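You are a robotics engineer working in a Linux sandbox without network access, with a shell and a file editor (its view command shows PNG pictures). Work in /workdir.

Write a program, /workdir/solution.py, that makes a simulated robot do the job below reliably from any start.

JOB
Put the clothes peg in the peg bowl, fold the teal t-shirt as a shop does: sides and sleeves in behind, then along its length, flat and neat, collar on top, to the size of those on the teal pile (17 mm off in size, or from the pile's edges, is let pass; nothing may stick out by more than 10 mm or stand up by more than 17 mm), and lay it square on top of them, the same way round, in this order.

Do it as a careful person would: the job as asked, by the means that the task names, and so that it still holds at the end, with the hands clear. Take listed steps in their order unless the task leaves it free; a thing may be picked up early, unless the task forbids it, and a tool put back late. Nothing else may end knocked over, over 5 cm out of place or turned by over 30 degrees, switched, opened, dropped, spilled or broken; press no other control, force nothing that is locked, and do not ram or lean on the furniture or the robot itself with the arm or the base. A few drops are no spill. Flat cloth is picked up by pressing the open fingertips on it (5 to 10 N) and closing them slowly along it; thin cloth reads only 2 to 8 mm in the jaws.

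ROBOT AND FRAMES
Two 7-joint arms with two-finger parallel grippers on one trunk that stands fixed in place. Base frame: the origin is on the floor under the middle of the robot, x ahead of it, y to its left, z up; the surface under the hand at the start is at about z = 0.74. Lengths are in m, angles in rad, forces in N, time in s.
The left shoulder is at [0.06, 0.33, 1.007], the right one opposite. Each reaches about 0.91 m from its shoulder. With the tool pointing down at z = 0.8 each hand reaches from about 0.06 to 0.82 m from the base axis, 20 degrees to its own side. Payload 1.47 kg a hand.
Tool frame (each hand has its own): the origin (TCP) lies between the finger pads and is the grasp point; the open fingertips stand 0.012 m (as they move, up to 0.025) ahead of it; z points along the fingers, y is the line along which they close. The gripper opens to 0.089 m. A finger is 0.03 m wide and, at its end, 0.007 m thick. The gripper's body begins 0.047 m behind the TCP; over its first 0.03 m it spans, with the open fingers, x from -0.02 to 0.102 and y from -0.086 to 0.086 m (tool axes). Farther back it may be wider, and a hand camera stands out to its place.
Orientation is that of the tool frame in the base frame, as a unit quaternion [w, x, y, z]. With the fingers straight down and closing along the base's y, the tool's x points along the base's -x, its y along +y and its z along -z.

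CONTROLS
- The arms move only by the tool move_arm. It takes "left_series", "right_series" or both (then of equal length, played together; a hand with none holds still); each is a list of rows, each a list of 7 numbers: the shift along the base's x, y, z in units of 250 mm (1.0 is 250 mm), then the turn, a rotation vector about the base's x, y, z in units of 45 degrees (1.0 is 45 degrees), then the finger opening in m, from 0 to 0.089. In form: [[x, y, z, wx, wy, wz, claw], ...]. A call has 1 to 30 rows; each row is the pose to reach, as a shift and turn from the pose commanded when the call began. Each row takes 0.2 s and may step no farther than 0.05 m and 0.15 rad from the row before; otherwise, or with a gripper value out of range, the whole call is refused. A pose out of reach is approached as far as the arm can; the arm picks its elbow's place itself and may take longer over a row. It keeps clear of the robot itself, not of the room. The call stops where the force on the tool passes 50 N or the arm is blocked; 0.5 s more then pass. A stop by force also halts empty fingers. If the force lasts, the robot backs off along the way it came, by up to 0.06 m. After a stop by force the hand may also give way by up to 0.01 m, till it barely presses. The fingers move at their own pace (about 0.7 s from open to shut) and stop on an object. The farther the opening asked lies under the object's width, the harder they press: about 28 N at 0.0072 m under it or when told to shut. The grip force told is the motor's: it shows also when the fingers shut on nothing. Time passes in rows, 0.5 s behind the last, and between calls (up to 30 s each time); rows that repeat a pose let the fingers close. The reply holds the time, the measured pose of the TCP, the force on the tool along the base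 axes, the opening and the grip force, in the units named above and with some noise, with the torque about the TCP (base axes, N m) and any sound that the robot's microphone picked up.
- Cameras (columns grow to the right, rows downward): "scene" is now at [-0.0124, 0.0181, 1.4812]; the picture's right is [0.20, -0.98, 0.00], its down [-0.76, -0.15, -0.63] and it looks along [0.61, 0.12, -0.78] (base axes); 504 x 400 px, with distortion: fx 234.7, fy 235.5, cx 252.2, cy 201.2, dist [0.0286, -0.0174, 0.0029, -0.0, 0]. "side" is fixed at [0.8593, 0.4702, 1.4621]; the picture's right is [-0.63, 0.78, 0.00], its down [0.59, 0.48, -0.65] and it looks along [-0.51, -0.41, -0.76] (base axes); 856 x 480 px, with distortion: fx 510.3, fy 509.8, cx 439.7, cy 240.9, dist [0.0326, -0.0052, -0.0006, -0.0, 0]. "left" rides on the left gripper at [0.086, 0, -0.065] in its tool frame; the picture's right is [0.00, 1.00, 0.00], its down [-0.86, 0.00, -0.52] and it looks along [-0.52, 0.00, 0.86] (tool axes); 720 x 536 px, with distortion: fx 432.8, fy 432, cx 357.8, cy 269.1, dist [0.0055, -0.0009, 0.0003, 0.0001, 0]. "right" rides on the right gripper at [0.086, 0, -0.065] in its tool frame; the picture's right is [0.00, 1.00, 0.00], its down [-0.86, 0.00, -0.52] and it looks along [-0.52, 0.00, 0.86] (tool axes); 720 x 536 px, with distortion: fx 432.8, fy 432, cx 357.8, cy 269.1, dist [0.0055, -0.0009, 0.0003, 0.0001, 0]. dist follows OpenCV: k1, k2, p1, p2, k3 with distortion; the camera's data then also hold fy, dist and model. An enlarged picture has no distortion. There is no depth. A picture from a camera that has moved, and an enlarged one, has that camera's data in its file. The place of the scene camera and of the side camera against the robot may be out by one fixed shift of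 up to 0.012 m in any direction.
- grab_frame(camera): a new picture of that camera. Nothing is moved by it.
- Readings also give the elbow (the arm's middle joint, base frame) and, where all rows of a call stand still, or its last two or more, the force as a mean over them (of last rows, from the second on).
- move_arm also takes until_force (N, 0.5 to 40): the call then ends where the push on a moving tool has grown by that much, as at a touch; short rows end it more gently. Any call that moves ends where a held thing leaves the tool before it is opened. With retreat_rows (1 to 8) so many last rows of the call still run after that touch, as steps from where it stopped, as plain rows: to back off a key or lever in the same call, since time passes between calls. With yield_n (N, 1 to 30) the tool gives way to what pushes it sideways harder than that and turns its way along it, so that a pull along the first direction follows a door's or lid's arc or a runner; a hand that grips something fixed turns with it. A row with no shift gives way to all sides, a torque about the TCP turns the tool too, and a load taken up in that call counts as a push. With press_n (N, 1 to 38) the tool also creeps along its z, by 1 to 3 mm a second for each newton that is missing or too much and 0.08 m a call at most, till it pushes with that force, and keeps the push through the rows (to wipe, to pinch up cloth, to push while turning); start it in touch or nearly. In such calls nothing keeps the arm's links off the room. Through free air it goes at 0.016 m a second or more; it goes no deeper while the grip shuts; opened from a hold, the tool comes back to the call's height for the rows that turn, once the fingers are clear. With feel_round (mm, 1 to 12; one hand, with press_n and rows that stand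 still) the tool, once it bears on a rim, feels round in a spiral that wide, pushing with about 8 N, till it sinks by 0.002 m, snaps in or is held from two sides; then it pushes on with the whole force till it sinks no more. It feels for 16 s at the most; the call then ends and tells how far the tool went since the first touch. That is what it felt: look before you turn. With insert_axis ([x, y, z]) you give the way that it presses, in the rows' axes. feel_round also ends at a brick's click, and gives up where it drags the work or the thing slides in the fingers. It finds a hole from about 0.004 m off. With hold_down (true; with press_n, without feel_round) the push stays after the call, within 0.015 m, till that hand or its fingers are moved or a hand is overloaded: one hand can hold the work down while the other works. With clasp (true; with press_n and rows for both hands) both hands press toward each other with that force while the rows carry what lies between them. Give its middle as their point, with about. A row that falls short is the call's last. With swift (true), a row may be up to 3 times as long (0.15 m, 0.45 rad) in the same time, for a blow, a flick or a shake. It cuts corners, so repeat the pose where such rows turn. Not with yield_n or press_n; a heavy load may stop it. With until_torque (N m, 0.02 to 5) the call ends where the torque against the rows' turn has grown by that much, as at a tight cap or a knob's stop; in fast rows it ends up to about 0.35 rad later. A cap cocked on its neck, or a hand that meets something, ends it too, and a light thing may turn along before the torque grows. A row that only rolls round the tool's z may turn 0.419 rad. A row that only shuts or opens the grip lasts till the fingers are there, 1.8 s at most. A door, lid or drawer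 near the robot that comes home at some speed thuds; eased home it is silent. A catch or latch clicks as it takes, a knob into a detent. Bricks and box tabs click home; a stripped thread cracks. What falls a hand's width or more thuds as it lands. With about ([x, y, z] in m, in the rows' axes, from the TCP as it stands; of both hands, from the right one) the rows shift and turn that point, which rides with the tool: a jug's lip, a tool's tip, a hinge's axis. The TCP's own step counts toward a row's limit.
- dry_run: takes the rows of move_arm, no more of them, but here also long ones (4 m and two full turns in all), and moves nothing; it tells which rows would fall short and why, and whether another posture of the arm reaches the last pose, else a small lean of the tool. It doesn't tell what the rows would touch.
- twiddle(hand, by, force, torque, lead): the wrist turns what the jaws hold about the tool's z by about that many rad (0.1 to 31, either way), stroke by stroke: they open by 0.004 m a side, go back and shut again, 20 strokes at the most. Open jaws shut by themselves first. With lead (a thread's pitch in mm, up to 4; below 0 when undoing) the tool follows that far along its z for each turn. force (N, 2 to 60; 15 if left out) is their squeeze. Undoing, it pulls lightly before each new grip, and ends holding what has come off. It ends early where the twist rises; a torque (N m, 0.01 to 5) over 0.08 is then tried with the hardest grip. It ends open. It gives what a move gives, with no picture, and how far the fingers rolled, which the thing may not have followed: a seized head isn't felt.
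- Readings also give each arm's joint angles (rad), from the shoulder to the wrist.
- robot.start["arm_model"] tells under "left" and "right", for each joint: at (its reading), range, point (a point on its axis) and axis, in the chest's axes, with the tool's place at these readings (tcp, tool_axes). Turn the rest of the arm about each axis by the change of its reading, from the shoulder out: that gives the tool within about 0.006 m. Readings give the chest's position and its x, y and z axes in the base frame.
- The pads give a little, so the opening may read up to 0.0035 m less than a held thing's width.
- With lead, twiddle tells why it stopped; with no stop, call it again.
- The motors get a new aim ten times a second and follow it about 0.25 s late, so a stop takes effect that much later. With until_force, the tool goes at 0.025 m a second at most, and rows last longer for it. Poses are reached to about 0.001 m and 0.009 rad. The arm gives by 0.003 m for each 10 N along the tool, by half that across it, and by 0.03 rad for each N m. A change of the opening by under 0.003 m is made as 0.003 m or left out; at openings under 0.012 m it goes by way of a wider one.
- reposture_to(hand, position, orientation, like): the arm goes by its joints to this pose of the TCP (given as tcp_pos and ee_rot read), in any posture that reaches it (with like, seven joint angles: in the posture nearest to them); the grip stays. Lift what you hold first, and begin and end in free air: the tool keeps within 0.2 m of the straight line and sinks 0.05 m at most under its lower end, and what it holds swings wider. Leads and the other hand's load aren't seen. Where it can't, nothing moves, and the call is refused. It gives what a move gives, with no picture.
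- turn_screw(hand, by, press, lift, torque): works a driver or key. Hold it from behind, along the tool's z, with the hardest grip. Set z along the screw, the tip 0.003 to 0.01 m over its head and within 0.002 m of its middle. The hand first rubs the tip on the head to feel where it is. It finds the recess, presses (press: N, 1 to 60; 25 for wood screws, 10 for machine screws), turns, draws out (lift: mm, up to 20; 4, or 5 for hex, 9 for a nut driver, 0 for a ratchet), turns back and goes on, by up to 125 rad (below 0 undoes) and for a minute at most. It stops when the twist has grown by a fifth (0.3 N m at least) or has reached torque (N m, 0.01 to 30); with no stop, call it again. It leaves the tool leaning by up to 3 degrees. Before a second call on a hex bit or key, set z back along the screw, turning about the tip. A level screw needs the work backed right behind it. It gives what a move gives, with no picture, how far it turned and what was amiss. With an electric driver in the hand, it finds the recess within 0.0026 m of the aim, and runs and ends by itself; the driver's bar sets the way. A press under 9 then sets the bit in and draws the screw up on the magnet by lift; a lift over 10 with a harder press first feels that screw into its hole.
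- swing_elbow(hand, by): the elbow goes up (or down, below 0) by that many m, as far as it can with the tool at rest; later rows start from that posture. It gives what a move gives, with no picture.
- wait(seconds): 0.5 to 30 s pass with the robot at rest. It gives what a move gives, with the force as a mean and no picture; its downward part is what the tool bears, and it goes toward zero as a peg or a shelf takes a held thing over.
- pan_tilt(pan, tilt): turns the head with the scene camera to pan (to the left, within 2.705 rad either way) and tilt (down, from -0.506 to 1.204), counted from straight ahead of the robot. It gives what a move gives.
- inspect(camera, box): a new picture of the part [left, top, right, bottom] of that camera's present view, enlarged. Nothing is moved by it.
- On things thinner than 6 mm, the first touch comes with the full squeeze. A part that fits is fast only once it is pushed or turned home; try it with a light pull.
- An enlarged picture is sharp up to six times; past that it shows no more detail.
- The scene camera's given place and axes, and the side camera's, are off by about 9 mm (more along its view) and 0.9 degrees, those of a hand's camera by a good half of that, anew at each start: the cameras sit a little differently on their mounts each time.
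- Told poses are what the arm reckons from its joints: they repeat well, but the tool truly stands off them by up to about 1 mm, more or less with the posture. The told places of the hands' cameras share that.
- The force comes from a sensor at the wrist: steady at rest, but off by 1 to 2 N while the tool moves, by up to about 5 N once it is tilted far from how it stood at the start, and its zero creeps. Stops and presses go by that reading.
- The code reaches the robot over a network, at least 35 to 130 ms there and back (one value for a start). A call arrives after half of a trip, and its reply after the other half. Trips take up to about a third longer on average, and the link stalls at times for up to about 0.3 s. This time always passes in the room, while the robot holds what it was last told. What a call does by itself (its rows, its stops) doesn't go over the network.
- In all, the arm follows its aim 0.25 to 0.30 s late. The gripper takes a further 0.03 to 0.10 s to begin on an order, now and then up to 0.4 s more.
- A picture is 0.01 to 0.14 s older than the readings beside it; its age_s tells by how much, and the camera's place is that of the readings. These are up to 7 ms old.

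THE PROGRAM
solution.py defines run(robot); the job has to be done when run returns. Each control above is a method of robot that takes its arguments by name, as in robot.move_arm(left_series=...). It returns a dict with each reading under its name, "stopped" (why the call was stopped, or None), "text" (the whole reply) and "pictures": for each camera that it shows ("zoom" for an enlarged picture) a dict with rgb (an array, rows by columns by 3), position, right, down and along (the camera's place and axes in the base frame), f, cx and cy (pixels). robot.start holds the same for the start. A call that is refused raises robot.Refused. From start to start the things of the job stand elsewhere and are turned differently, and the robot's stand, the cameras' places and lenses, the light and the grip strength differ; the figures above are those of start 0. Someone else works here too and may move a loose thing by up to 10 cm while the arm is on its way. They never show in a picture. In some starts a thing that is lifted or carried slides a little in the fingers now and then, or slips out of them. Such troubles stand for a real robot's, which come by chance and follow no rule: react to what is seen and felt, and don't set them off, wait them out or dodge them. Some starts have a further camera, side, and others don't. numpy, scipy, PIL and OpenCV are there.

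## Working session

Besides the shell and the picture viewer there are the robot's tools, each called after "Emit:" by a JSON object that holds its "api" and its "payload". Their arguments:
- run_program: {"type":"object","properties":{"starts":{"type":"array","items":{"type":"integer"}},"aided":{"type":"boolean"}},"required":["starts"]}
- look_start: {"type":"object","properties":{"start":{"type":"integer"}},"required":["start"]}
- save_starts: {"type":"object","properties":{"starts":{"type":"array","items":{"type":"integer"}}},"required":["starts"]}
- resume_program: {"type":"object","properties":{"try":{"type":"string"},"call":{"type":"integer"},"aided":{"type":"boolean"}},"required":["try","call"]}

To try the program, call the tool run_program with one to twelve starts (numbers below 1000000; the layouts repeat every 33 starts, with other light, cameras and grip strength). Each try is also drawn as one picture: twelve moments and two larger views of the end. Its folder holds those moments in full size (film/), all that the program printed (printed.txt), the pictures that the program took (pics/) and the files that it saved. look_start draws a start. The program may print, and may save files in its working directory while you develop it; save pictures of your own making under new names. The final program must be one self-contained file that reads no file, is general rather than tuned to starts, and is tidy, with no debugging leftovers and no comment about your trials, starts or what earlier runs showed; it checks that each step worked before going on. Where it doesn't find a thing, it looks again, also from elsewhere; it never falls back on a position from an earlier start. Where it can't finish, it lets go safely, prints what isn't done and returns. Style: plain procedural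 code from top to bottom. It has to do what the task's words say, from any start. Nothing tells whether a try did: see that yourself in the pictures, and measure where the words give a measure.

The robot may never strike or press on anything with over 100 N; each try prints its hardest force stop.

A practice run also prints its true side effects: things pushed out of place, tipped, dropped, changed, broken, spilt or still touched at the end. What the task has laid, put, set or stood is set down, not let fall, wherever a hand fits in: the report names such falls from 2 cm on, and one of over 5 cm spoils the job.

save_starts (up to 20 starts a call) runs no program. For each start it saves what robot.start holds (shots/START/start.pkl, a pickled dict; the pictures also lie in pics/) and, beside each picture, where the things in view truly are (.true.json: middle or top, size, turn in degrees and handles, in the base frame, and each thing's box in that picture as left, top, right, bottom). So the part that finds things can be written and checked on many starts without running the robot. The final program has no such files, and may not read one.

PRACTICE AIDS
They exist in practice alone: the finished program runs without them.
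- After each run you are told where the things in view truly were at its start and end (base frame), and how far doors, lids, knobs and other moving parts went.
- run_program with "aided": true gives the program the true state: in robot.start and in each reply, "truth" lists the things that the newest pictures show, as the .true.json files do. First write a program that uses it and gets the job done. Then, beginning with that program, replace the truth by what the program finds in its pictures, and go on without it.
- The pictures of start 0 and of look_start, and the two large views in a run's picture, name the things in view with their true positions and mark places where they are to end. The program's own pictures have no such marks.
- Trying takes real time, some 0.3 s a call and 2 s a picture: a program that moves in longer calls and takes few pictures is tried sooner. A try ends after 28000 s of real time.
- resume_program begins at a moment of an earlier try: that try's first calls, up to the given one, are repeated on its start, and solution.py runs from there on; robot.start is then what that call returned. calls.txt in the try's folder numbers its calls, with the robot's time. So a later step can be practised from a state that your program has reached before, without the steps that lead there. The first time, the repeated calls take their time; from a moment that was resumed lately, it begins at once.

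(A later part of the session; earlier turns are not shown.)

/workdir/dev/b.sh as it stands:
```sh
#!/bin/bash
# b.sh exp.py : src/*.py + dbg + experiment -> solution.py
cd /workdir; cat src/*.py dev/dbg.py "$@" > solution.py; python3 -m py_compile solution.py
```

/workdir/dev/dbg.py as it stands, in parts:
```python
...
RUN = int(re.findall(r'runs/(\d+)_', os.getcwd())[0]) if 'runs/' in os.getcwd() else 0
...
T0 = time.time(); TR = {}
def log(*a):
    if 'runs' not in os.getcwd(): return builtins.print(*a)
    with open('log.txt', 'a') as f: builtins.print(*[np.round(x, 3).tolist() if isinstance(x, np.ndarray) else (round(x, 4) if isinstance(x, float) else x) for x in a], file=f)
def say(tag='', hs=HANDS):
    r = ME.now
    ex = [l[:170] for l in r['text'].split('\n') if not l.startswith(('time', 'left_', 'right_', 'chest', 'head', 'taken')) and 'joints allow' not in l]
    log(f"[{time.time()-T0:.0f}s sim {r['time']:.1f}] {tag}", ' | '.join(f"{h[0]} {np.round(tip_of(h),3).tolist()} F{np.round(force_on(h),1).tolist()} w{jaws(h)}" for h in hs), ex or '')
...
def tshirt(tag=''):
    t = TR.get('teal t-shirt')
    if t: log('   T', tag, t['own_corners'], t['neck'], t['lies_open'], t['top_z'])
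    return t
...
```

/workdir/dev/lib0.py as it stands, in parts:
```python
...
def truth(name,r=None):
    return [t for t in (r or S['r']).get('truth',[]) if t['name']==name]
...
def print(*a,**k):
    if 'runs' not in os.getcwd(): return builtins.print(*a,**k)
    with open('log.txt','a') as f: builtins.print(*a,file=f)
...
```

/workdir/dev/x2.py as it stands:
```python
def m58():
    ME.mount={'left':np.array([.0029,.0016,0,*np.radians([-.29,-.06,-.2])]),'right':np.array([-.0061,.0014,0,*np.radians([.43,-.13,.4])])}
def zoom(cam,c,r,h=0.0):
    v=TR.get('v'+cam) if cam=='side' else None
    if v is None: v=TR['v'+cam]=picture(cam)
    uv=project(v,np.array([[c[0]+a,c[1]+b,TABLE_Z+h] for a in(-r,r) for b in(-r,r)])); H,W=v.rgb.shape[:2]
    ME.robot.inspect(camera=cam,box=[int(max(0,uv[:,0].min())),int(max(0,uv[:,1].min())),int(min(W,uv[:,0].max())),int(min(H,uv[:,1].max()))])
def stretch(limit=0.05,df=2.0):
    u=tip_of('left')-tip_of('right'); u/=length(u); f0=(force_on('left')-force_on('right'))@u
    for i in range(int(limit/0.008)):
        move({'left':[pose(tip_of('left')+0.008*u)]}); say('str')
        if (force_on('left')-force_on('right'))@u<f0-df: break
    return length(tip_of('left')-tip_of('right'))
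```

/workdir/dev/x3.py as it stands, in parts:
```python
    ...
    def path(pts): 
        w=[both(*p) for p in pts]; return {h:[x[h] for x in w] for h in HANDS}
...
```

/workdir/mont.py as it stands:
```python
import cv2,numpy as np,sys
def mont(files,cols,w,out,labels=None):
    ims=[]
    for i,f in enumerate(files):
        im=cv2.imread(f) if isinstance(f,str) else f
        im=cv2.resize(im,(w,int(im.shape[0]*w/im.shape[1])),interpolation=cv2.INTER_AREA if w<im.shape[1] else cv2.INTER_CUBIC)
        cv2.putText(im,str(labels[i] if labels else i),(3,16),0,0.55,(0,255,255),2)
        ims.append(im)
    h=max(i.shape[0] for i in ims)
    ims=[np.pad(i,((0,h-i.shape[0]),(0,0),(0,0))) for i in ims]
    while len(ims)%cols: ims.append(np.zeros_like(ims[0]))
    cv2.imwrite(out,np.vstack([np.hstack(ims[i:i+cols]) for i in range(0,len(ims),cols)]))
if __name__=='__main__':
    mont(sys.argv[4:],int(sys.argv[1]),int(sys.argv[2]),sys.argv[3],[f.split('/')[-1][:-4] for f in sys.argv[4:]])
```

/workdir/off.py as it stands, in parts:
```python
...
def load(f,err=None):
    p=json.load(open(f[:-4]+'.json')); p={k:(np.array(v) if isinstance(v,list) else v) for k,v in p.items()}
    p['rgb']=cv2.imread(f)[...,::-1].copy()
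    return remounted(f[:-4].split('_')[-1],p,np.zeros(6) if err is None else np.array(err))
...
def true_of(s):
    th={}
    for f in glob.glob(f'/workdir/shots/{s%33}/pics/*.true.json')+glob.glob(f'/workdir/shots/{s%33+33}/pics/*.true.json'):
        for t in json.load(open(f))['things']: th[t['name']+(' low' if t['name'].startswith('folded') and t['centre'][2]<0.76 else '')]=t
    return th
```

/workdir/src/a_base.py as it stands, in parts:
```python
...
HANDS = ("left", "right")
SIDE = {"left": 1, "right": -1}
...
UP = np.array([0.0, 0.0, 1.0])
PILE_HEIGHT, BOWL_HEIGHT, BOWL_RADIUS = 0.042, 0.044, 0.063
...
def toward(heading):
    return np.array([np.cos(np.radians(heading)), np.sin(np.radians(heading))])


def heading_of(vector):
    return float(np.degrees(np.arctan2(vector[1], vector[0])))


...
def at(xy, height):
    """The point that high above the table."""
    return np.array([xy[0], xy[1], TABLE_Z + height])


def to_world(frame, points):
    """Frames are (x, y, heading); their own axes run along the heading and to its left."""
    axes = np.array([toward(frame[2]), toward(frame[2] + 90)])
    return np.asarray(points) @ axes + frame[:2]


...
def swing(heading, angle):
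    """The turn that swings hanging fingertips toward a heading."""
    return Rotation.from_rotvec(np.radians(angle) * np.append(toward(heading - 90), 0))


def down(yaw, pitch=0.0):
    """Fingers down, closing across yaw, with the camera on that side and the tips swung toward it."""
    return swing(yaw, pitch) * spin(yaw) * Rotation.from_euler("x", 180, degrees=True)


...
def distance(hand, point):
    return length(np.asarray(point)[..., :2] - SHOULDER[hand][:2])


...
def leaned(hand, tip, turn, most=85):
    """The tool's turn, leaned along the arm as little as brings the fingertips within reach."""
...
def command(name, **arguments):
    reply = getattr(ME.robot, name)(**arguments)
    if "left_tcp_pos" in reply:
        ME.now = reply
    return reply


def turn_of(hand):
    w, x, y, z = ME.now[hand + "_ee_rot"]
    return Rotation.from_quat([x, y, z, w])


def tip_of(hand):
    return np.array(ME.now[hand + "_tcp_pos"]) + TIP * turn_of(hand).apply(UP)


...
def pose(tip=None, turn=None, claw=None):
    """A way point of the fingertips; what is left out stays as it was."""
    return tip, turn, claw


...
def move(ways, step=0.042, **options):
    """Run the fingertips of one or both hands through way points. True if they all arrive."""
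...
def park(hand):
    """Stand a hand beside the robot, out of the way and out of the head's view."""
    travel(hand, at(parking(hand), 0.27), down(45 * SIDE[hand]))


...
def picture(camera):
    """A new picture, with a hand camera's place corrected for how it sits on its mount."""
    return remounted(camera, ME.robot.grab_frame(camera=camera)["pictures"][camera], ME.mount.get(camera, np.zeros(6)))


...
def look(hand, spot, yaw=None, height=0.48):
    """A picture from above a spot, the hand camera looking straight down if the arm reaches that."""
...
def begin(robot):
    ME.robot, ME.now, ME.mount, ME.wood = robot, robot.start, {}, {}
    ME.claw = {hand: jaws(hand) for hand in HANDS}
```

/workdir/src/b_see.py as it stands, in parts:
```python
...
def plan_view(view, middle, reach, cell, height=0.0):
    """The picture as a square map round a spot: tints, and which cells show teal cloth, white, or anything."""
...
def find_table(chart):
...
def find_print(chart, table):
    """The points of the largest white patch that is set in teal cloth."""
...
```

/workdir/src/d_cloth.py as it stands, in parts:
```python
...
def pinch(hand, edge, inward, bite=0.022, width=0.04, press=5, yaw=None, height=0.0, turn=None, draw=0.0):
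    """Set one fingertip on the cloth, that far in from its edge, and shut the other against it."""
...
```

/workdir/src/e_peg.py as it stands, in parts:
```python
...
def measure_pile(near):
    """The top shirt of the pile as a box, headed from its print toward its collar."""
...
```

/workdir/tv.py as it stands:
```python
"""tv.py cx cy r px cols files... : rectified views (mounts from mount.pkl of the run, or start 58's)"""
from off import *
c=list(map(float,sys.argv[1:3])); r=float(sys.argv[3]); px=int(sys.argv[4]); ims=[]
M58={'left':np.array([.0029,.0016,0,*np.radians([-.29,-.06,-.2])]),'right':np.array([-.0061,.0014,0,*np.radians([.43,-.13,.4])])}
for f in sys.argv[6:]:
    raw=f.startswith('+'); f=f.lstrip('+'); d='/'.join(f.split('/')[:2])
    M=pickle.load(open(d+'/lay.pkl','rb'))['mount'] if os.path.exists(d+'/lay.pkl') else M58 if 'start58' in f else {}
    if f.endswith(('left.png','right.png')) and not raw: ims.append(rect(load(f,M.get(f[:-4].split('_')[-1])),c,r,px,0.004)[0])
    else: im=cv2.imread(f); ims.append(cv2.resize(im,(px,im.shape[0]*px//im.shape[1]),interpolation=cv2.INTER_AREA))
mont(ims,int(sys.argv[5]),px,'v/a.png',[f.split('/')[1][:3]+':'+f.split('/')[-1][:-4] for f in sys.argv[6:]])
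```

View /workdir/v/a.png

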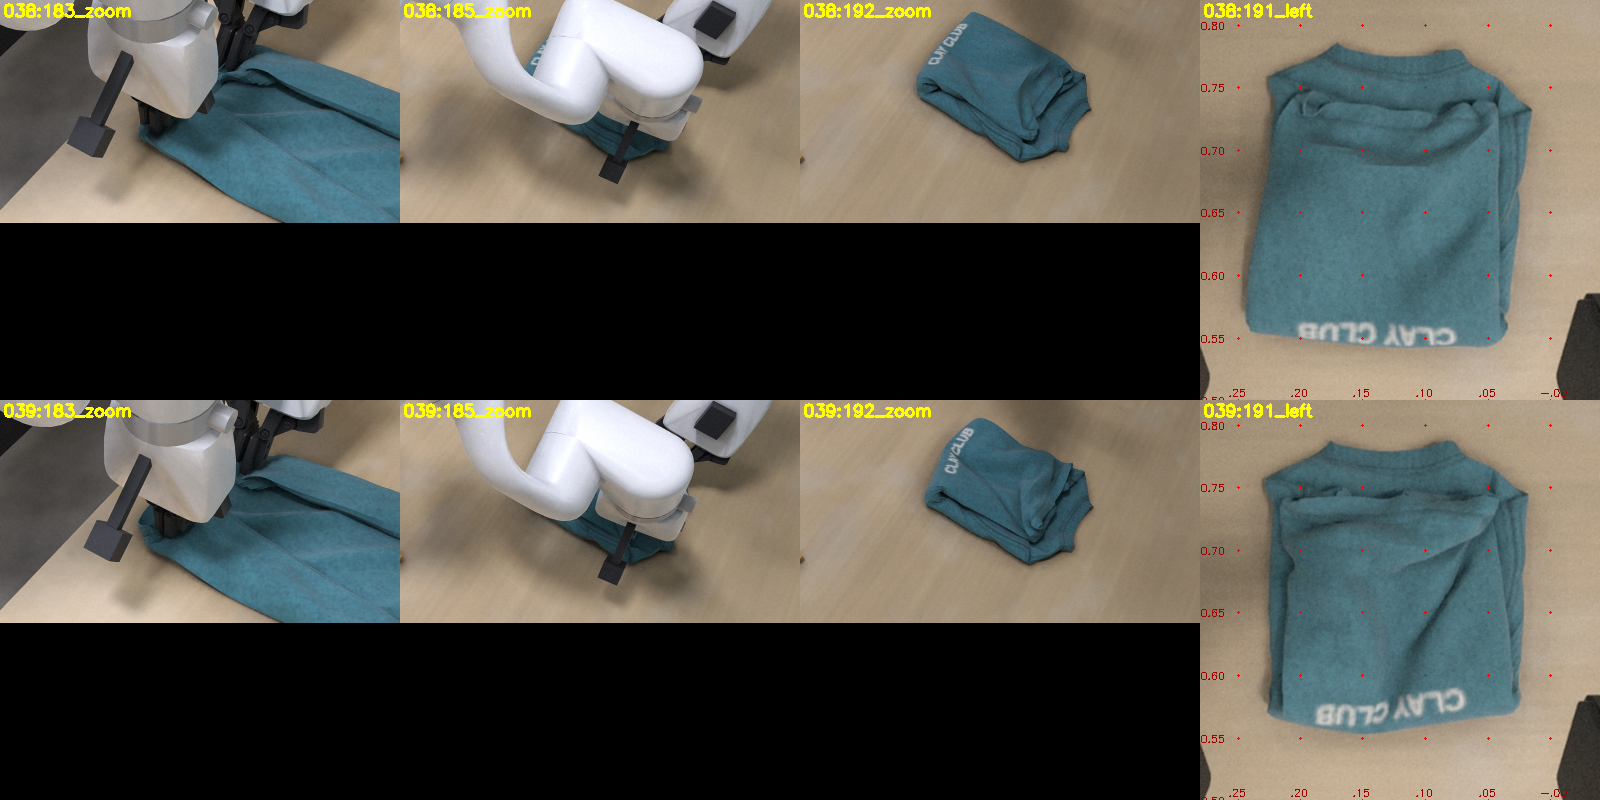

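```bash
cd /workdir
cat > dev/x6.py <<'E'
def run(robot):
    begin(robot); m58(); V=RUN-40; h='right'
    park('left'); P=measure_pile(np.array([0.66,-0.25])); log(P.frame,P.size)
    e=np.array([0.548,0.137])
    log(pinch(h,e,0,bite=0.035,width=0.06,height=0.03,press=7,yaw=90)); say('',[h]); zoom('side',e,0.12)
    t=tip_of(h); T0=turn_of(h)
    move({h:[pose(p,leaned(h,p,down(90))) for p in (t+[0.01,0,0.05],t+[0.05,0,0.15],t+[0.08,0,0.24],t+[0.06,-0.05,0.32])]},step=0.03); say('up',[h]); zoom('side',tip_of(h),0.2,0.2)
    F=P.frame; top=PILE_HEIGHT
    def W(u,z,tilt=0,yaw=-90):
        p=at(to_world(F,[u,0]),top+z); return pose(p,leaned(h,p,swing(F[2],tilt)*down(F[2]+yaw)))
    move({h:[W(0.0,0.29,0,0),W(0.1,0.27,10)]},step=0.03); command('wait',seconds=1); zoom('side',tip_of(h),0.2,0.2); picture('scene')
    move({h:[W(0.13,0.215,20),W(0.09,0.185,25),W(0.02,0.14,30)]},step=0.02); zoom('side',F,0.2,0.1)
    move({h:[W(-0.04,0.08,35),W(-0.075,0.035,35),W(-0.09,0.018,35)]},step=0.02); say('laid',[h]); zoom('side',F,0.17,0.05)
    b=np.append(toward(F[2]+180),0); t=tip_of(h)
    move({h:[pose(t+0.005*b+0.005*UP,claw=0.05),pose(t+0.012*b+0.008*UP),pose(t+0.05*b+0.06*UP)]},step=0.02)
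    look(h,F[:2],None,0.4); t=tshirt(); log(t); zoom('side',F,0.17,0.05)
E
dev/b.sh dev/x2.py dev/x5.py dev/x6.py; python3 -c "
from off import *
print(true_of(58)['folded teal t-shirt'])"
```

```text
Traceback (most recent call last):
  File "<string>", line 3, in <module>
    print(true_of(58)['folded teal t-shirt'])
          ~~~~~~~~~~~^^^^^^^^^^^^^^^^^^^^^^^
KeyError: 'folded teal t-shirt'
```

```bash
cd /workdir && grep -a pile runs/022_start58/log.txt | cut -c1-200; python3 - <<'E'
from off import *
v=load('runs/022_start58/pics/004_scene.png'); low,high=(plan_view(v,(0.7,0.2),1.2,0.004,h) for h in (0,0.04)); T=find_table(low); print(find_print(high,T).mean(0))
E
```

```text
[14s sim 19.9] pile l [0.645, -0.274, 0.969] F[-0.5, -1.8, 0.5] w0.0887 
[29s sim 39.5] pile r [0.671, -0.329, 0.979] F[-0.6, -0.3, -0.3] w0.0887 
[ 0.62845966 -0.32836186]
```

```bash
cd /workdir && sed -i 's/np.array(\[0.66,-0.25\])/np.array([0.69,-0.32])/' dev/x6.py && dev/b.sh dev/x2.py dev/x5.py dev/x6.py
```

```text
(no output)
```

Emit:
{"api": "resume_program", "payload": {"try": "038_start58", "call": 153, "aided": true}}

```text
start 58: the program ran to its end; ended at 265 s after 27 calls; force stops 0; side effects: none; picture: runs/040_start58/film.png
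truly, at the start (base frame, m): clothes peg middle [0.476, -0.195, 0.746], turned -96.0 degrees; peg bowl middle [0.387, -0.428, 0.763], turned 103.0 degrees; teal t-shirt middle [0.549, 0.022, 0.766], its own corners (two of the hem, then the upper outer ends) [[0.564, 0.011, 0.741], [0.546, 0.075, 0.741], [0.534, 0.116, 0.745], [0.594, -0.066, 0.741]], the middle of its top edge [0.577, 0.133, 0.741], 24% lying open
truly, at the end (base frame, m): clothes peg middle [0.476, -0.195, 0.746], turned -96.0 degrees; peg bowl middle [0.387, -0.428, 0.763], turned 103.0 degrees; teal t-shirt middle [0.722, -0.37, 0.804], its own corners (two of the hem, then the upper outer ends) [[0.794, -0.319, 0.81], [0.739, -0.435, 0.79], [0.788, -0.456, 0.766], [0.833, -0.387, 0.783]], the middle of its top edge [0.777, -0.378, 0.783], 27% lying open; folded teal t-shirt middle [0.695, -0.362, 0.771], turned -117.0 degrees; folded teal t-shirt middle [0.703, -0.358, 0.75], turned -119.0 degrees
```

```bash
cd /workdir && for r in 040; do cat runs/${r}_start58/log.txt| cut -c1-420; tail -1 runs/${r}_start58/calls.txt; done; python3 tv.py 0.69 -0.32 0.17 400 4 $(for r in 040; do ls runs/${r}_start58/pics/*_zoom.png | sort | tail -6; ls runs/${r}_start58/pics/*_right.png | sort | tail -2; done)
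```

```text
[0.694, -0.362, -27.029] [0.219, 0.18]
True
[109s sim 240.9]  r [0.58, 0.139, 0.745] F[-2.3, 1.3, 9.0] w0.0065 
[127s sim 244.6] up r [0.641, 0.086, 1.058] F[-0.2, -0.1, -0.8] w0.0056 
[182s sim 258.5] laid r [0.613, -0.321, 0.799] F[-0.1, -0.1, -0.7] w0.0052 
   T  [[0.794, -0.319, 0.81], [0.739, -0.435, 0.79], [0.788, -0.456, 0.766], [0.833, -0.387, 0.783]] [0.777, -0.378, 0.783] 0.27 0.847
{'name': 'teal t-shirt', 'centre': [0.722, -0.37, 0.804], 'corners': [[0.613, -0.297, 0.806], [0.643, -0.463, 0.792], [0.796, -0.475, 0.776], [0.796, -0.284, 0.792]], 'top_z': 0.847, 'own_corners': [[0.794, -0.319, 0.81], [0.739, -0.435, 0.79], [0.788, -0.456, 0.766], [0.833, -0.387, 0.783]], 'lies_open': 0.27, 'neck': [0.777, -0.378, 0.783]}
180 265.1 s inspect
```

View /workdir/v/a.png

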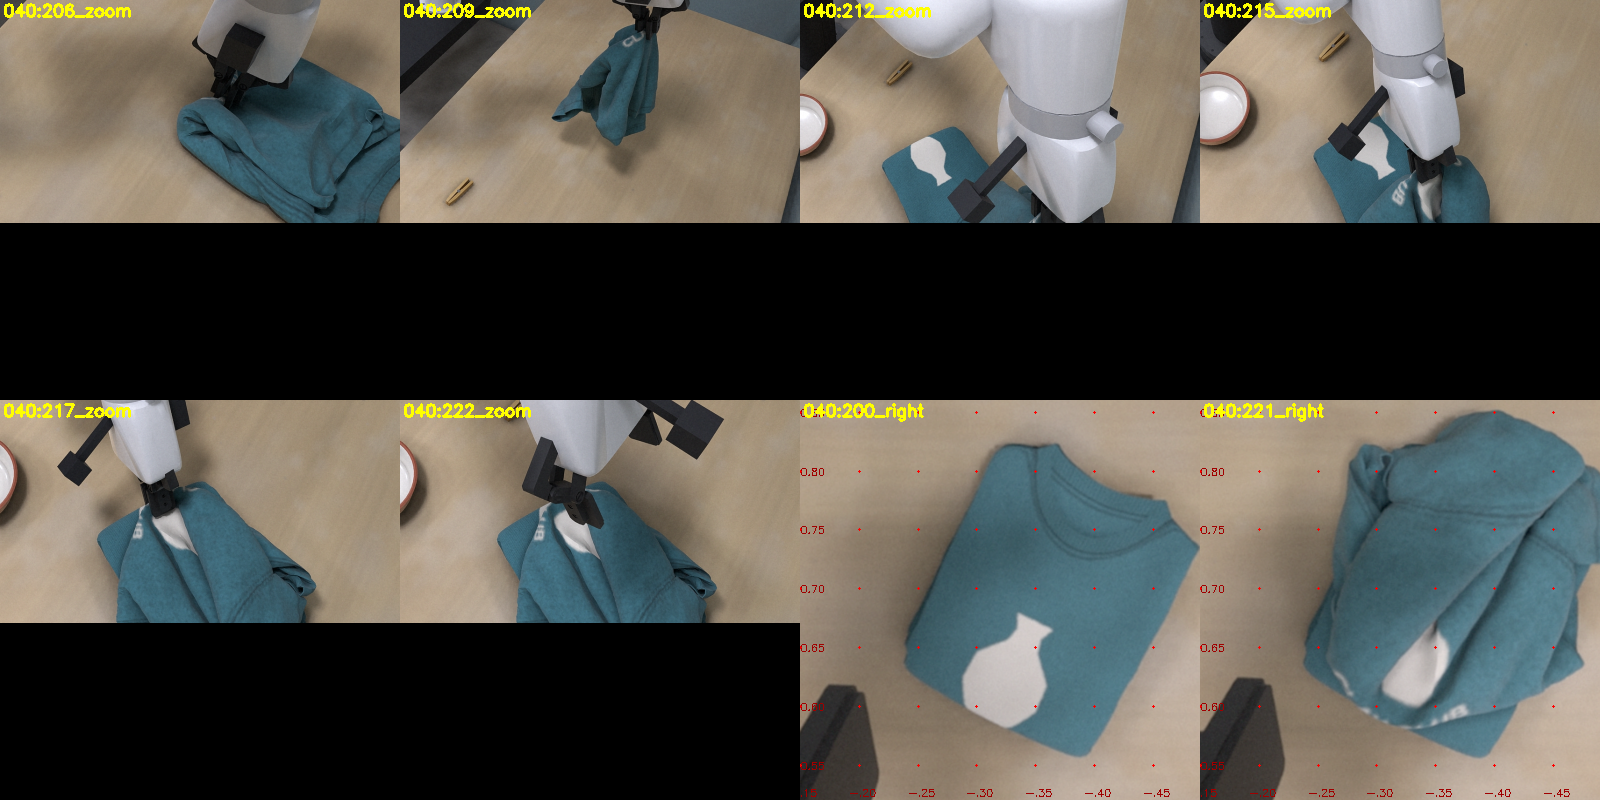

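```bash
cd /workdir && cat > lays.py <<'E'
from off import *
import re
L={}
for s in range(33):
    t=true_of(s); P=t.get('folded teal t-shirt'); fr=None
    if P: fr=np.array([*P['centre'][:2],P['yaw']+90])
    for d in glob.glob(f'runs/0*_start{s}')+glob.glob(f'runs/0*_start{s+33}'):
        if os.path.exists(d+'/lay.pkl'): fr=pickle.load(open(d+'/lay.pkl','rb'))['pile'].frame
        elif fr is None and os.path.exists(d+'/truth.pkl'):
            T=pickle.load(open(d+'/truth.pkl','rb')); P=T.get('folded teal t-shirt') if isinstance(T,dict) else None
            if P: fr=np.array([*P['centre'][:2],P['yaw']+90])
    v=load(glob.glob(f'shots/{s}/pics/*_scene.png')[0]); fs=sorted(glob.glob(f'runs/02[127]_start{s}/pics/004_scene.png')+glob.glob(f'runs/02[127]_start{s+33}/pics/004_scene.png'))
    if fs: v=load(fs[0])
    low,high=(plan_view(v,(0.7,0.2),1.2,0.004,h) for h in (0,0.04)); T=find_table(low)
    if fr is None:
        p=find_print(high,T)
        if p is not None:
            c=p.mean(0); ax=np.linalg.eigh(np.cov(p.T))[1][:,1]; ax*=np.sign(ax[0]); fr=np.array([*(c+0.073*ax),heading_of(ax)])
    L[s]=dict(pile=fr,bowl=np.array(t['peg bowl']['centre'][:2]),heap=np.array(t['teal t-shirt']['centre'][:2]),table=T)
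    if fr is None: print(s,None); continue
    d=lambda h,u:round(float(distance(h,to_world(fr,[u,SIDE[h]*0.055]))),2)
    print(s,'pile',fr.round(2),'bowl',L[s]['bowl'].round(2),'heap',L[s]['heap'].round(2),'front',round(T.frame[0]-T.size[0]/2,2),'L',d('left',-0.1),d('left',0.1),'R',d('right',-0.1),d('right',0.1))
pickle.dump(L,open('lays.pkl','wb'))
E
python3 lays.py
```

```text
0 pile [ 0.71 -0.1  20.  ] bowl [ 0.48 -0.07] heap [0.71 0.25] front 0.38 L 0.68 0.81 R 0.59 0.79
1 pile [  0.68  -0.53 -21.75] bowl [ 0.45 -0.59] heap [ 0.65 -0.13] front 0.33 L 0.95 1.12 R 0.55 0.75
2 pile [ 0.57  0.28 12.  ] bowl [0.36 0.2 ] heap [0.51 0.53] front 0.26 L 0.4 0.6 R 0.68 0.85
3 pile [ 0.56  0.04 16.  ] bowl [ 0.35 -0.11] heap [0.58 0.29] front 0.25 L 0.47 0.62 R 0.51 0.71
4 pile [ 0.63 -0.04  7.  ] bowl [ 0.4  -0.18] heap [0.59 0.29] front 0.31 L 0.56 0.73 R 0.53 0.72
5 pile [ 0.74 -0.06 -9.55] bowl [ 0.43 -0.04] heap [0.59 0.38] front 0.36 L 0.67 0.86 R 0.62 0.8
6 pile [ 0.73 -0.24  3.02] bowl [ 0.49 -0.29] heap [0.7  0.12] front 0.4 L 0.77 0.92 R 0.57 0.77
7 pile [  0.7    0.05 -26.  ] bowl [ 0.38 -0.06] heap [0.62 0.4 ] front 0.3 L 0.61 0.81 R 0.65 0.77
8 pile [  0.8    0.08 -21.72] bowl [ 0.43 -0.08] heap [0.67 0.33] front 0.38 L 0.69 0.89 R 0.74 0.88
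9 pile [ 0.67  0.07 13.  ] bowl [ 0.38 -0.04] heap [0.61 0.38] front 0.3 L 0.55 0.72 R 0.62 0.81
10 pile [ 0.66 -0.1  18.  ] bowl [ 0.41 -0.16] heap [0.67 0.21] front 0.35 L 0.64 0.77 R 0.54 0.74
11 pile [  0.63  -0.08 -18.  ] bowl [ 0.28 -0.19] heap [0.51 0.26] front 0.19 L 0.59 0.78 R 0.51 0.67
12 pile [0.76 0.12 4.  ] bowl [ 0.49 -0.06] heap [0.69 0.38] front 0.42 L 0.61 0.81 R 0.72 0.9
13 pile [ 0.59 -0.24 10.86] bowl [ 0.34 -0.18] heap [0.57 0.19] front 0.26 L 0.68 0.8 R 0.45 0.64
14 pile [ 5.300e-01 -1.000e-02 -2.758e+01] bowl [ 0.29 -0.11] heap [0.47 0.4 ] front 0.22 L 0.48 0.68 R 0.48 0.58
15 pile [ 0.76 -0.32 18.  ] bowl [ 0.42 -0.37] heap [0.6  0.04] front 0.35 L 0.86 0.96 R 0.62 0.81
16 pile [7.9e-01 1.0e-02 1.5e+01] bowl [0.46 0.04] heap [0.63 0.4 ] front 0.34 L 0.68 0.85 R 0.7 0.9
17 pile [  0.62  -0.02 -13.07] bowl [ 0.34 -0.08] heap [0.57 0.26] front 0.27 L 0.55 0.74 R 0.53 0.69
18 pile [6.8e-01 1.0e-02 1.6e+01] bowl [0.38 0.01] heap [0.52 0.4 ] front 0.31 L 0.59 0.74 R 0.6 0.8
19 pile [ 6.000e-01 -2.000e-02  2.448e+01] bowl [0.33 0.04] heap [0.59 0.33] front 0.26 L 0.54 0.66 R 0.52 0.72
20 pile [  0.78  -0.09 -15.55] bowl [ 0.5  -0.03] heap [0.66 0.33] front 0.36 L 0.72 0.92 R 0.65 0.82
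21 pile [ 0.63  0.02 10.7 ] bowl [ 0.34 -0.04] heap [0.59 0.38] front 0.25 L 0.54 0.7 R 0.56 0.75
22 pile [  0.56   0.14 -32.  ] bowl [0.26 0.03] heap [0.42 0.44] front 0.19 L 0.45 0.64 R 0.61 0.67
23 pile [  0.57   0.4  -14.  ] bowl [0.3  0.24] heap [0.48 0.69] front 0.25 L 0.46 0.63 R 0.81 0.89
24 pile [ 0.67 -0.14  4.27] bowl [ 0.41 -0.13] heap [0.62 0.21] front 0.29 L 0.66 0.81 R 0.53 0.72
25 pile [  0.7   -0.36 -27.  ] bowl [ 0.39 -0.43] heap [0.55 0.02] front 0.29 L 0.83 1.02 R 0.52 0.71
26 pile [  0.62  -0.11 -24.  ] bowl [ 0.35 -0.08] heap [0.59 0.24] front 0.25 L 0.61 0.8 R 0.49 0.64
27 pile [  0.67  -0.21 -18.21] bowl [ 0.44 -0.15] heap [0.66 0.2 ] front 0.34 L 0.7 0.89 R 0.51 0.69
28 pile [  0.65  -0.14 -21.  ] bowl [ 0.38 -0.15] heap [0.63 0.16] front 0.29 L 0.64 0.84 R 0.51 0.67
29 pile [ 0.62 -0.21 34.  ] bowl [ 0.34 -0.2 ] heap [0.48 0.19] front 0.26 L 0.71 0.75 R 0.51 0.69
30 pile [  0.73  -0.11 -11.  ] bowl [ 0.45 -0.26] heap [0.58 0.17] front 0.33 L 0.69 0.88 R 0.59 0.77
31 pile [  0.71  -0.04 -27.96] bowl [ 0.4  -0.21] heap [0.59 0.17] front 0.29 L 0.65 0.85 R 0.61 0.74
32 pile [ 0.61 -0.06 31.  ] bowl [ 0.3  -0.07] heap [0.52 0.27] front 0.19 L 0.59 0.67 R 0.52 0.72
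```

```bash
cd /workdir && cat >> dev/x5.py <<'E'
def pair(F,half,T,pts,step=0.03,**kw):
    ways={h:[] for h in HANDS}
    for u,z,tilt in pts:
        for h in HANDS:
            p=at(to_world(F,[u,SIDE[h]*half]),z); ways[h].append(pose(p,leaned(h,p,swing(F[2],tilt)*T[h])))
    return move(ways,step=step,**kw)
def release(way,claw=0.035):
    f=np.append(toward(way),0); W={}
    for h in HANDS:
        t=tip_of(h); T=turn_of(h); b=-T.apply(UP)
        W[h]=[pose(p,leaned(h,p,T),claw) for p in (t+0.004*f+0.004*UP,t+0.008*f+0.008*UP,t+0.015*f+0.04*b,t+0.015*f+0.04*b+0.07*UP)]
    move(W,step=0.025)
E
cat > dev/x6.py <<'E'
def run(robot):
    begin(robot); m58(); V=RUN-41
    T={h:down(90*SIDE[h],-15) for h in HANDS}
    if V==0:
        G={'left':(0.558,0.195),'right':(0.548,0.075)}
        for h in ('right','left'): log(pinch(h,np.array(G[h]),0,bite=0.032,width=0.055,height=0.03,turn=T[h],press=7)); say('',[h])
        F=np.array([0.58,0.135,0]); half=0.062
        pair(F,half,T,[(0.01,0.05,0),(0.05,0.15,0),(0.09,0.24,0),(0.05,0.3,0),(-0.17,0.28,0)]); command('wait',seconds=1); say('up'); zoom('side',(0.41,0.135),0.17,0.15); zoom('scene',(0.41,0.135),0.17,0.15)
        pair(F,half,T,[(-0.19,0.225,-5),(-0.15,0.19,-10),(-0.08,0.14,-20),(-0.02,0.08,-30),(0.015,0.035,-35),(0.03,0.018,-35)],0.02); say('laid')
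        release(0,0.05)
    if V==1:
        G={'left':(0.765,0.195),'right':(0.755,0.055)}
        for h in ('right','left'): log(pinch(h,np.array(G[h]),180,bite=0.035,width=0.055,height=0.02,turn=T[h] if h=='left' else down(60,0) if 0 else down(-90,-15),press=7)); say('',[h])
        F=np.array([0.38,0.125,0]); half=0.071
        pair(F,half,T,[(0.33,0.05,0),(0.2,0.25,0),(0.05,0.45,0),(0,0.5,0)]); command('wait',seconds=1); say('up'); zoom('side',(0.38,0.135),0.27,0.25); zoom('scene',(0.38,0.135),0.27,0.25)
        pair(F,half,T,[(-0.02,0.44,0),(0.03,0.40,0),(0.12,0.31,0),(0.22,0.22,0),(0.2,0.19,0),(0.12,0.13,10),(0.05,0.07,25),(0.02,0.035,35)],0.025); say('laid')
        release(180)
    park('right'); look('left',(0.5,0.13),0,0.38); t=tshirt(); log(t['corners']); zoom('side',(0.5,0.13),0.17)
E
dev/b.sh dev/x2.py dev/x5.py dev/x6.py
```

```text
(no output)
```

Emit:
{"api": "resume_program", "payload": {"try": "038_start58", "call": 153, "aided": true}}

```text
start 58: the program ran to its end; ended at 262 s after 22 calls; force stops 0; side effects: none; picture: runs/041_start58/film.png
truly, at the start (base frame, m): clothes peg middle [0.476, -0.195, 0.746], turned -96.0 degrees; peg bowl middle [0.387, -0.428, 0.763], turned 103.0 degrees; teal t-shirt middle [0.549, 0.022, 0.766], its own corners (two of the hem, then the upper outer ends) [[0.564, 0.011, 0.741], [0.546, 0.075, 0.741], [0.534, 0.116, 0.745], [0.594, -0.066, 0.741]], the middle of its top edge [0.577, 0.133, 0.741], 24% lying open
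truly, at the end (base frame, m): clothes peg middle [0.476, -0.195, 0.746], turned -96.0 degrees; peg bowl middle [0.387, -0.428, 0.763], turned 103.0 degrees; teal t-shirt middle [0.496, 0.165, 0.76], its own corners (two of the hem, then the upper outer ends) [[0.412, 0.173, 0.742], [0.502, 0.212, 0.746], [0.501, 0.212, 0.753], [0.442, 0.075, 0.741]], the middle of its top edge [0.434, 0.207, 0.741], 28% lying open
```

Emit:
{"api": "resume_program", "payload": {"try": "034_start58", "call": 135, "aided": true}}

```text
start 58: the program ran to its end; ended at 238 s after 22 calls; force stops 0; side effects: none; picture: runs/042_start58/film.png
truly, at the start (base frame, m): clothes peg middle [0.476, -0.195, 0.746], turned -96.0 degrees; peg bowl middle [0.387, -0.428, 0.763], turned 103.0 degrees; teal t-shirt middle [0.549, 0.022, 0.766], its own corners (two of the hem, then the upper outer ends) [[0.564, 0.011, 0.741], [0.546, 0.075, 0.741], [0.534, 0.116, 0.745], [0.594, -0.066, 0.741]], the middle of its top edge [0.577, 0.133, 0.741], 24% lying open
truly, at the end (base frame, m): clothes peg middle [0.476, -0.195, 0.746], turned -96.0 degrees; peg bowl middle [0.387, -0.428, 0.763], turned 103.0 degrees; teal t-shirt middle [0.488, 0.169, 0.762], its own corners (two of the hem, then the upper outer ends) [[0.342, 0.11, 0.761], [0.374, 0.186, 0.748], [0.468, 0.158, 0.758], [0.571, 0.123, 0.741]], the middle of its top edge [0.442, 0.186, 0.776], 25% lying open
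```

```bash
cd /workdir && for r in 041 042; do cat runs/${r}_start58/log.txt| cut -c1-220; tail -1 runs/${r}_start58/calls.txt; done; python3 tv.py 0.5 0.13 0.17 400 4 $(for r in 041 042; do ls runs/${r}_start58/pics/*_zoom.png | sort | tail -3; ls runs/${r}_start58/pics/*_left.png | sort | tail -1; done)
```

```text
REFUSED reposture_to it found no way there; nothing moved
[4s sim 229.4] !! move_arm l [0.634, 0.13, 0.969] F[1.8, 2.8, -1.3] w0.088 | r [0.552, 0.077, 0.858] F[-3.1, -3.1, 1.2] w0.0553 ['right hand out of reach, approached as far as the arm can: row 2 (row 2: the arm would mee
[5s sim 230.2] !! move_arm l [0.634, 0.13, 0.969] F[1.6, 2.8, -1.2] w0.088 | r [0.553, 0.077, 0.858] F[-3.0, -2.9, 1.1] w0.0553 ['right hand out of reach, approached as far as the arm can: row 1 (row 1: the arm would mee
[6s sim 232.1] !! move_arm l [0.634, 0.129, 0.97] F[2.7, 1.9, 0.1] w0.0884 | r [0.551, 0.078, 0.856] F[-4.1, -2.3, -0.9] w0.0553 ["right hand out of reach, approached as far as the arm can: row 1 (row 1: the arm would me
True
[6s sim 232.1]  r [0.551, 0.078, 0.856] F[-4.1, -2.3, -0.9] w0.0553 ["right hand out of reach, approached as far as the arm can: row 1 (row 1: the arm would meet the robot's body; short by 0.0 m and 0.0 rad)"]
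True
[27s sim 240.4]  l [0.59, 0.194, 0.751] F[-2.0, -0.3, 9.6] w0.0079 
[62s sim 247.8] up l [0.409, 0.198, 1.015] F[0.5, 0.1, -1.1] w0.0076 | r [0.41, 0.073, 1.02] F[0.2, 0.4, -0.2] w0.0 
[92s sim 253.4] laid l [0.609, 0.197, 0.758] F[0.7, -0.6, 1.1] w0.0076 | r [0.61, 0.073, 0.758] F[-0.1, 0.7, 0.3] w0.0 
   T  [[0.412, 0.173, 0.742], [0.502, 0.212, 0.746], [0.501, 0.212, 0.753], [0.442, 0.075, 0.741]] [0.434, 0.207, 0.741] 0.28 0.795
[[0.387, 0.07, 0.761], [0.601, 0.142, 0.757], [0.631, 0.226, 0.765], [0.407, 0.263, 0.749]]
174 262.1 s inspect
False
[23s sim 202.4]  r [0.725, 0.059, 0.75] F[0.7, -0.2, 3.2] w0.0 
True
[58s sim 210.4]  l [0.735, 0.194, 0.747] F[1.5, -0.2, 7.3] w0.004 
[88s sim 217.2] up l [0.377, 0.196, 1.234] F[0.1, 0.0, -0.7] w0.004 | r [0.38, 0.054, 1.239] F[0.0, 0.1, -0.1] w0.0 
[129s sim 225.8] laid l [0.4, 0.196, 0.775] F[-0.8, -1.1, 0.1] w0.004 | r [0.399, 0.054, 0.775] F[-0.6, 0.0, -0.3] w0.0 
   T  [[0.342, 0.11, 0.761], [0.374, 0.186, 0.748], [0.468, 0.158, 0.758], [0.571, 0.123, 0.741]] [0.442, 0.186, 0.776] 0.25 0.802
[[0.348, 0.102, 0.76], [0.592, 0.122, 0.747], [0.595, 0.234, 0.758], [0.362, 0.252, 0.745]]
157 238.1 s inspect
```

View /workdir/v/a.png

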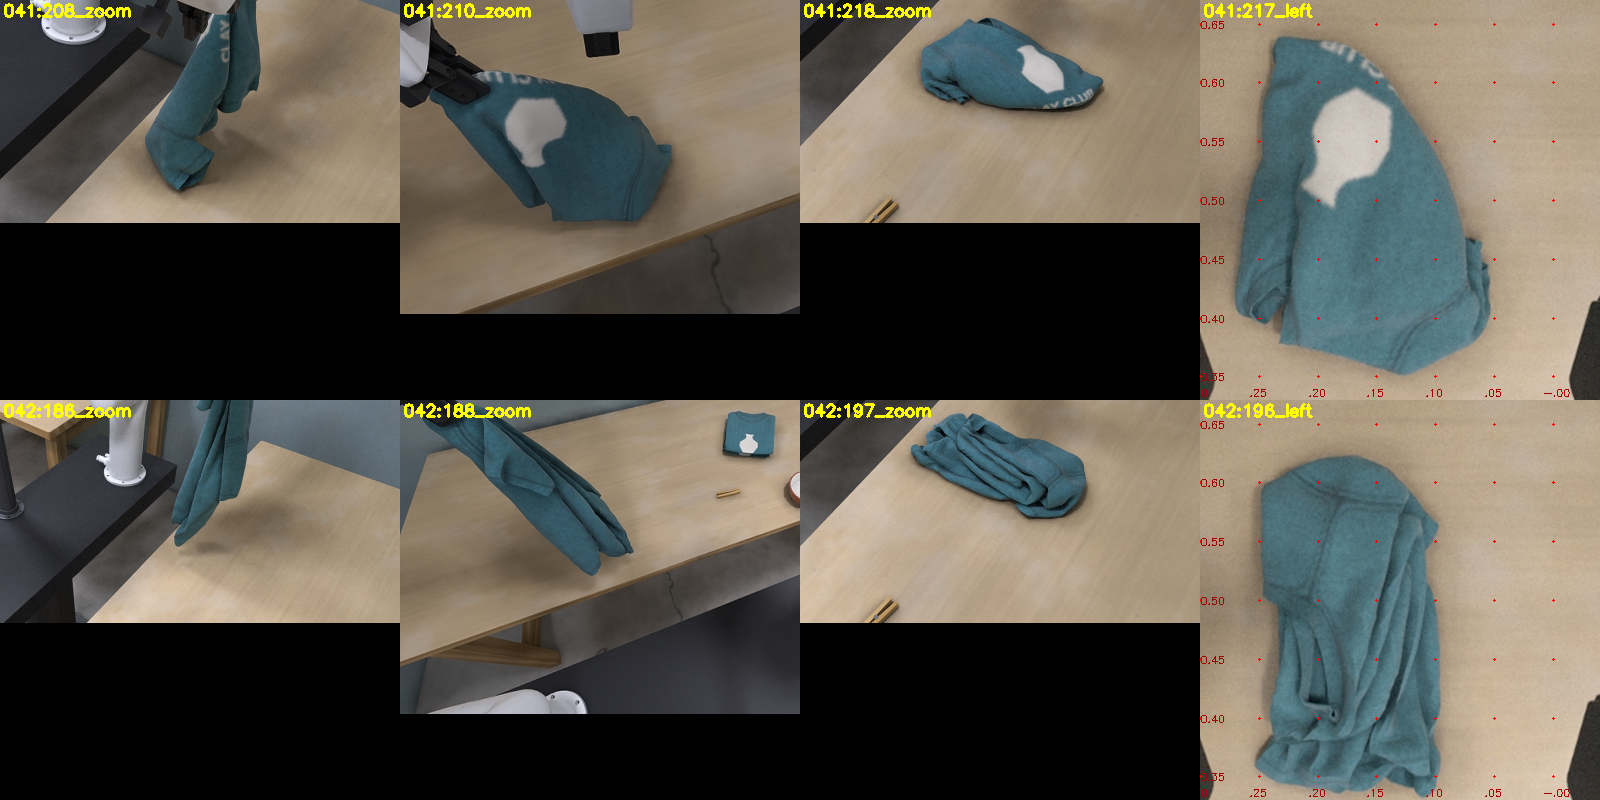

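```bash
cd /workdir && python3 - <<'E'
s=open('dev/x6.py').read()
s=s.replace("V=RUN-41","V=RUN-43; park('left')")
s=s.replace("""        for h in ('right','left'): log(pinch(h,np.array(G[h]),180,bite=0.035,width=0.055,height=0.02,turn=T[h] if h=='left' else down(60,0) if 0 else down(-90,-15),press=7)); say('',[h])
""","""        log(pinch('right',np.array([0.725,0.02]),115,bite=0.035,width=0.055,height=0.02,press=7)); say('',['right'])
        log(pinch('left',np.array([0.735,0.227]),-90,bite=0.035,width=0.055,height=0.02,press=7)); say('',['left'])
        T={'right':down(25),'left':down(0)}
""").replace("half=0.071","half=0.072").replace("(0.33,0.05,0)","(0.33,0.04,0)")
open('dev/x6.py','w').write(s)
E
dev/b.sh dev/x2.py dev/x5.py dev/x6.py
```

```text
(no output)
```

Emit:
{"api": "resume_program", "payload": {"try": "038_start58", "call": 153, "aided": true}}

```text
start 58: the program ran to its end; ended at 266 s after 22 calls; force stops 0; side effects: none; picture: runs/043_start58/film.png
truly, at the start (base frame, m): clothes peg middle [0.476, -0.195, 0.746], turned -96.0 degrees; peg bowl middle [0.387, -0.428, 0.763], turned 103.0 degrees; teal t-shirt middle [0.549, 0.022, 0.766], its own corners (two of the hem, then the upper outer ends) [[0.564, 0.011, 0.741], [0.546, 0.075, 0.741], [0.534, 0.116, 0.745], [0.594, -0.066, 0.741]], the middle of its top edge [0.577, 0.133, 0.741], 24% lying open
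truly, at the end (base frame, m): clothes peg middle [0.476, -0.195, 0.746], turned -96.0 degrees; peg bowl middle [0.387, -0.428, 0.763], turned 103.0 degrees; teal t-shirt middle [0.532, 0.133, 0.756], its own corners (two of the hem, then the upper outer ends) [[0.487, 0.075, 0.741], [0.506, 0.184, 0.746], [0.49, 0.191, 0.756], [0.467, 0.139, 0.745]], the middle of its top edge [0.39, 0.151, 0.743], 32% lying open
```

Emit:
{"api": "resume_program", "payload": {"try": "034_start58", "call": 135, "aided": true}}

```text
start 58: the program ran to its end; ended at 236 s after 23 calls; force stops 0; side effects: none; picture: runs/044_start58/film.png
truly, at the start (base frame, m): clothes peg middle [0.476, -0.195, 0.746], turned -96.0 degrees; peg bowl middle [0.387, -0.428, 0.763], turned 103.0 degrees; teal t-shirt middle [0.549, 0.022, 0.766], its own corners (two of the hem, then the upper outer ends) [[0.564, 0.011, 0.741], [0.546, 0.075, 0.741], [0.534, 0.116, 0.745], [0.594, -0.066, 0.741]], the middle of its top edge [0.577, 0.133, 0.741], 24% lying open
truly, at the end (base frame, m): clothes peg middle [0.476, -0.195, 0.746], turned -96.0 degrees; peg bowl middle [0.387, -0.428, 0.763], turned 103.0 degrees; teal t-shirt middle [0.452, 0.122, 0.758], its own corners (two of the hem, then the upper outer ends) [[0.358, 0.048, 0.751], [0.399, 0.237, 0.744], [0.414, 0.116, 0.748], [0.415, 0.128, 0.754]], the middle of its top edge [0.452, 0.133, 0.775], 26% lying open
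```

```bash
cd /workdir && for r in 043 044; do cat runs/${r}_start58/log.txt| cut -c1-220; tail -1 runs/${r}_start58/calls.txt; done; python3 tv.py 0.5 0.13 0.17 400 4 $(for r in 043 044; do ls runs/${r}_start58/pics/*_zoom.png | sort | tail -3; ls runs/${r}_start58/pics/*_left.png | sort | tail -1; done)
```

```text
True
[26s sim 236.7]  r [0.578, 0.078, 0.754] F[-2.2, 0.2, 8.0] w0.0056 
True
[70s sim 245.2]  l [0.589, 0.194, 0.751] F[-2.2, 0.4, 9.5] w0.0079 
[102s sim 251.6] up l [0.409, 0.198, 1.015] F[0.0, -0.5, -0.4] w0.0072 | r [0.41, 0.073, 1.018] F[-0.1, 0.9, -0.3] w0.004 
[134s sim 257.3] laid l [0.61, 0.197, 0.759] F[0.7, -0.9, 0.8] w0.0072 | r [0.611, 0.073, 0.76] F[-0.6, 0.9, 3.1] w0.004 
   T  [[0.487, 0.075, 0.741], [0.506, 0.184, 0.746], [0.49, 0.191, 0.756], [0.467, 0.139, 0.745]] [0.39, 0.151, 0.743] 0.32 0.782
[[0.41, 0.229, 0.743], [0.421, 0.031, 0.75], [0.624, 0.046, 0.75], [0.632, 0.224, 0.764]]
175 266.1 s inspect
True
[21s sim 203.2]  r [0.715, 0.049, 0.748] F[0.2, -2.0, 7.5] w0.0056 
True
[75s sim 211.8]  l [0.737, 0.195, 0.744] F[-1.4, 1.7, 7.9] w0.0043 
[109s sim 218.7] up l [0.378, 0.196, 1.233] F[-0.4, 0.4, -0.5] w0.0036 | r [0.38, 0.053, 1.239] F[-0.3, 0.2, -0.5] w0.004 
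[150s sim 227.2] laid l [0.4, 0.197, 0.776] F[-1.0, -1.1, -0.3] w0.0036 | r [0.4, 0.053, 0.775] F[-0.6, -0.1, -0.1] w0.004 
   T  [[0.358, 0.048, 0.751], [0.399, 0.237, 0.744], [0.414, 0.116, 0.748], [0.415, 0.128, 0.754]] [0.452, 0.133, 0.775] 0.26 0.804
[[0.37, 0.03, 0.744], [0.535, 0.027, 0.764], [0.548, 0.225, 0.753], [0.401, 0.247, 0.746]]
158 236.0 s inspect
```

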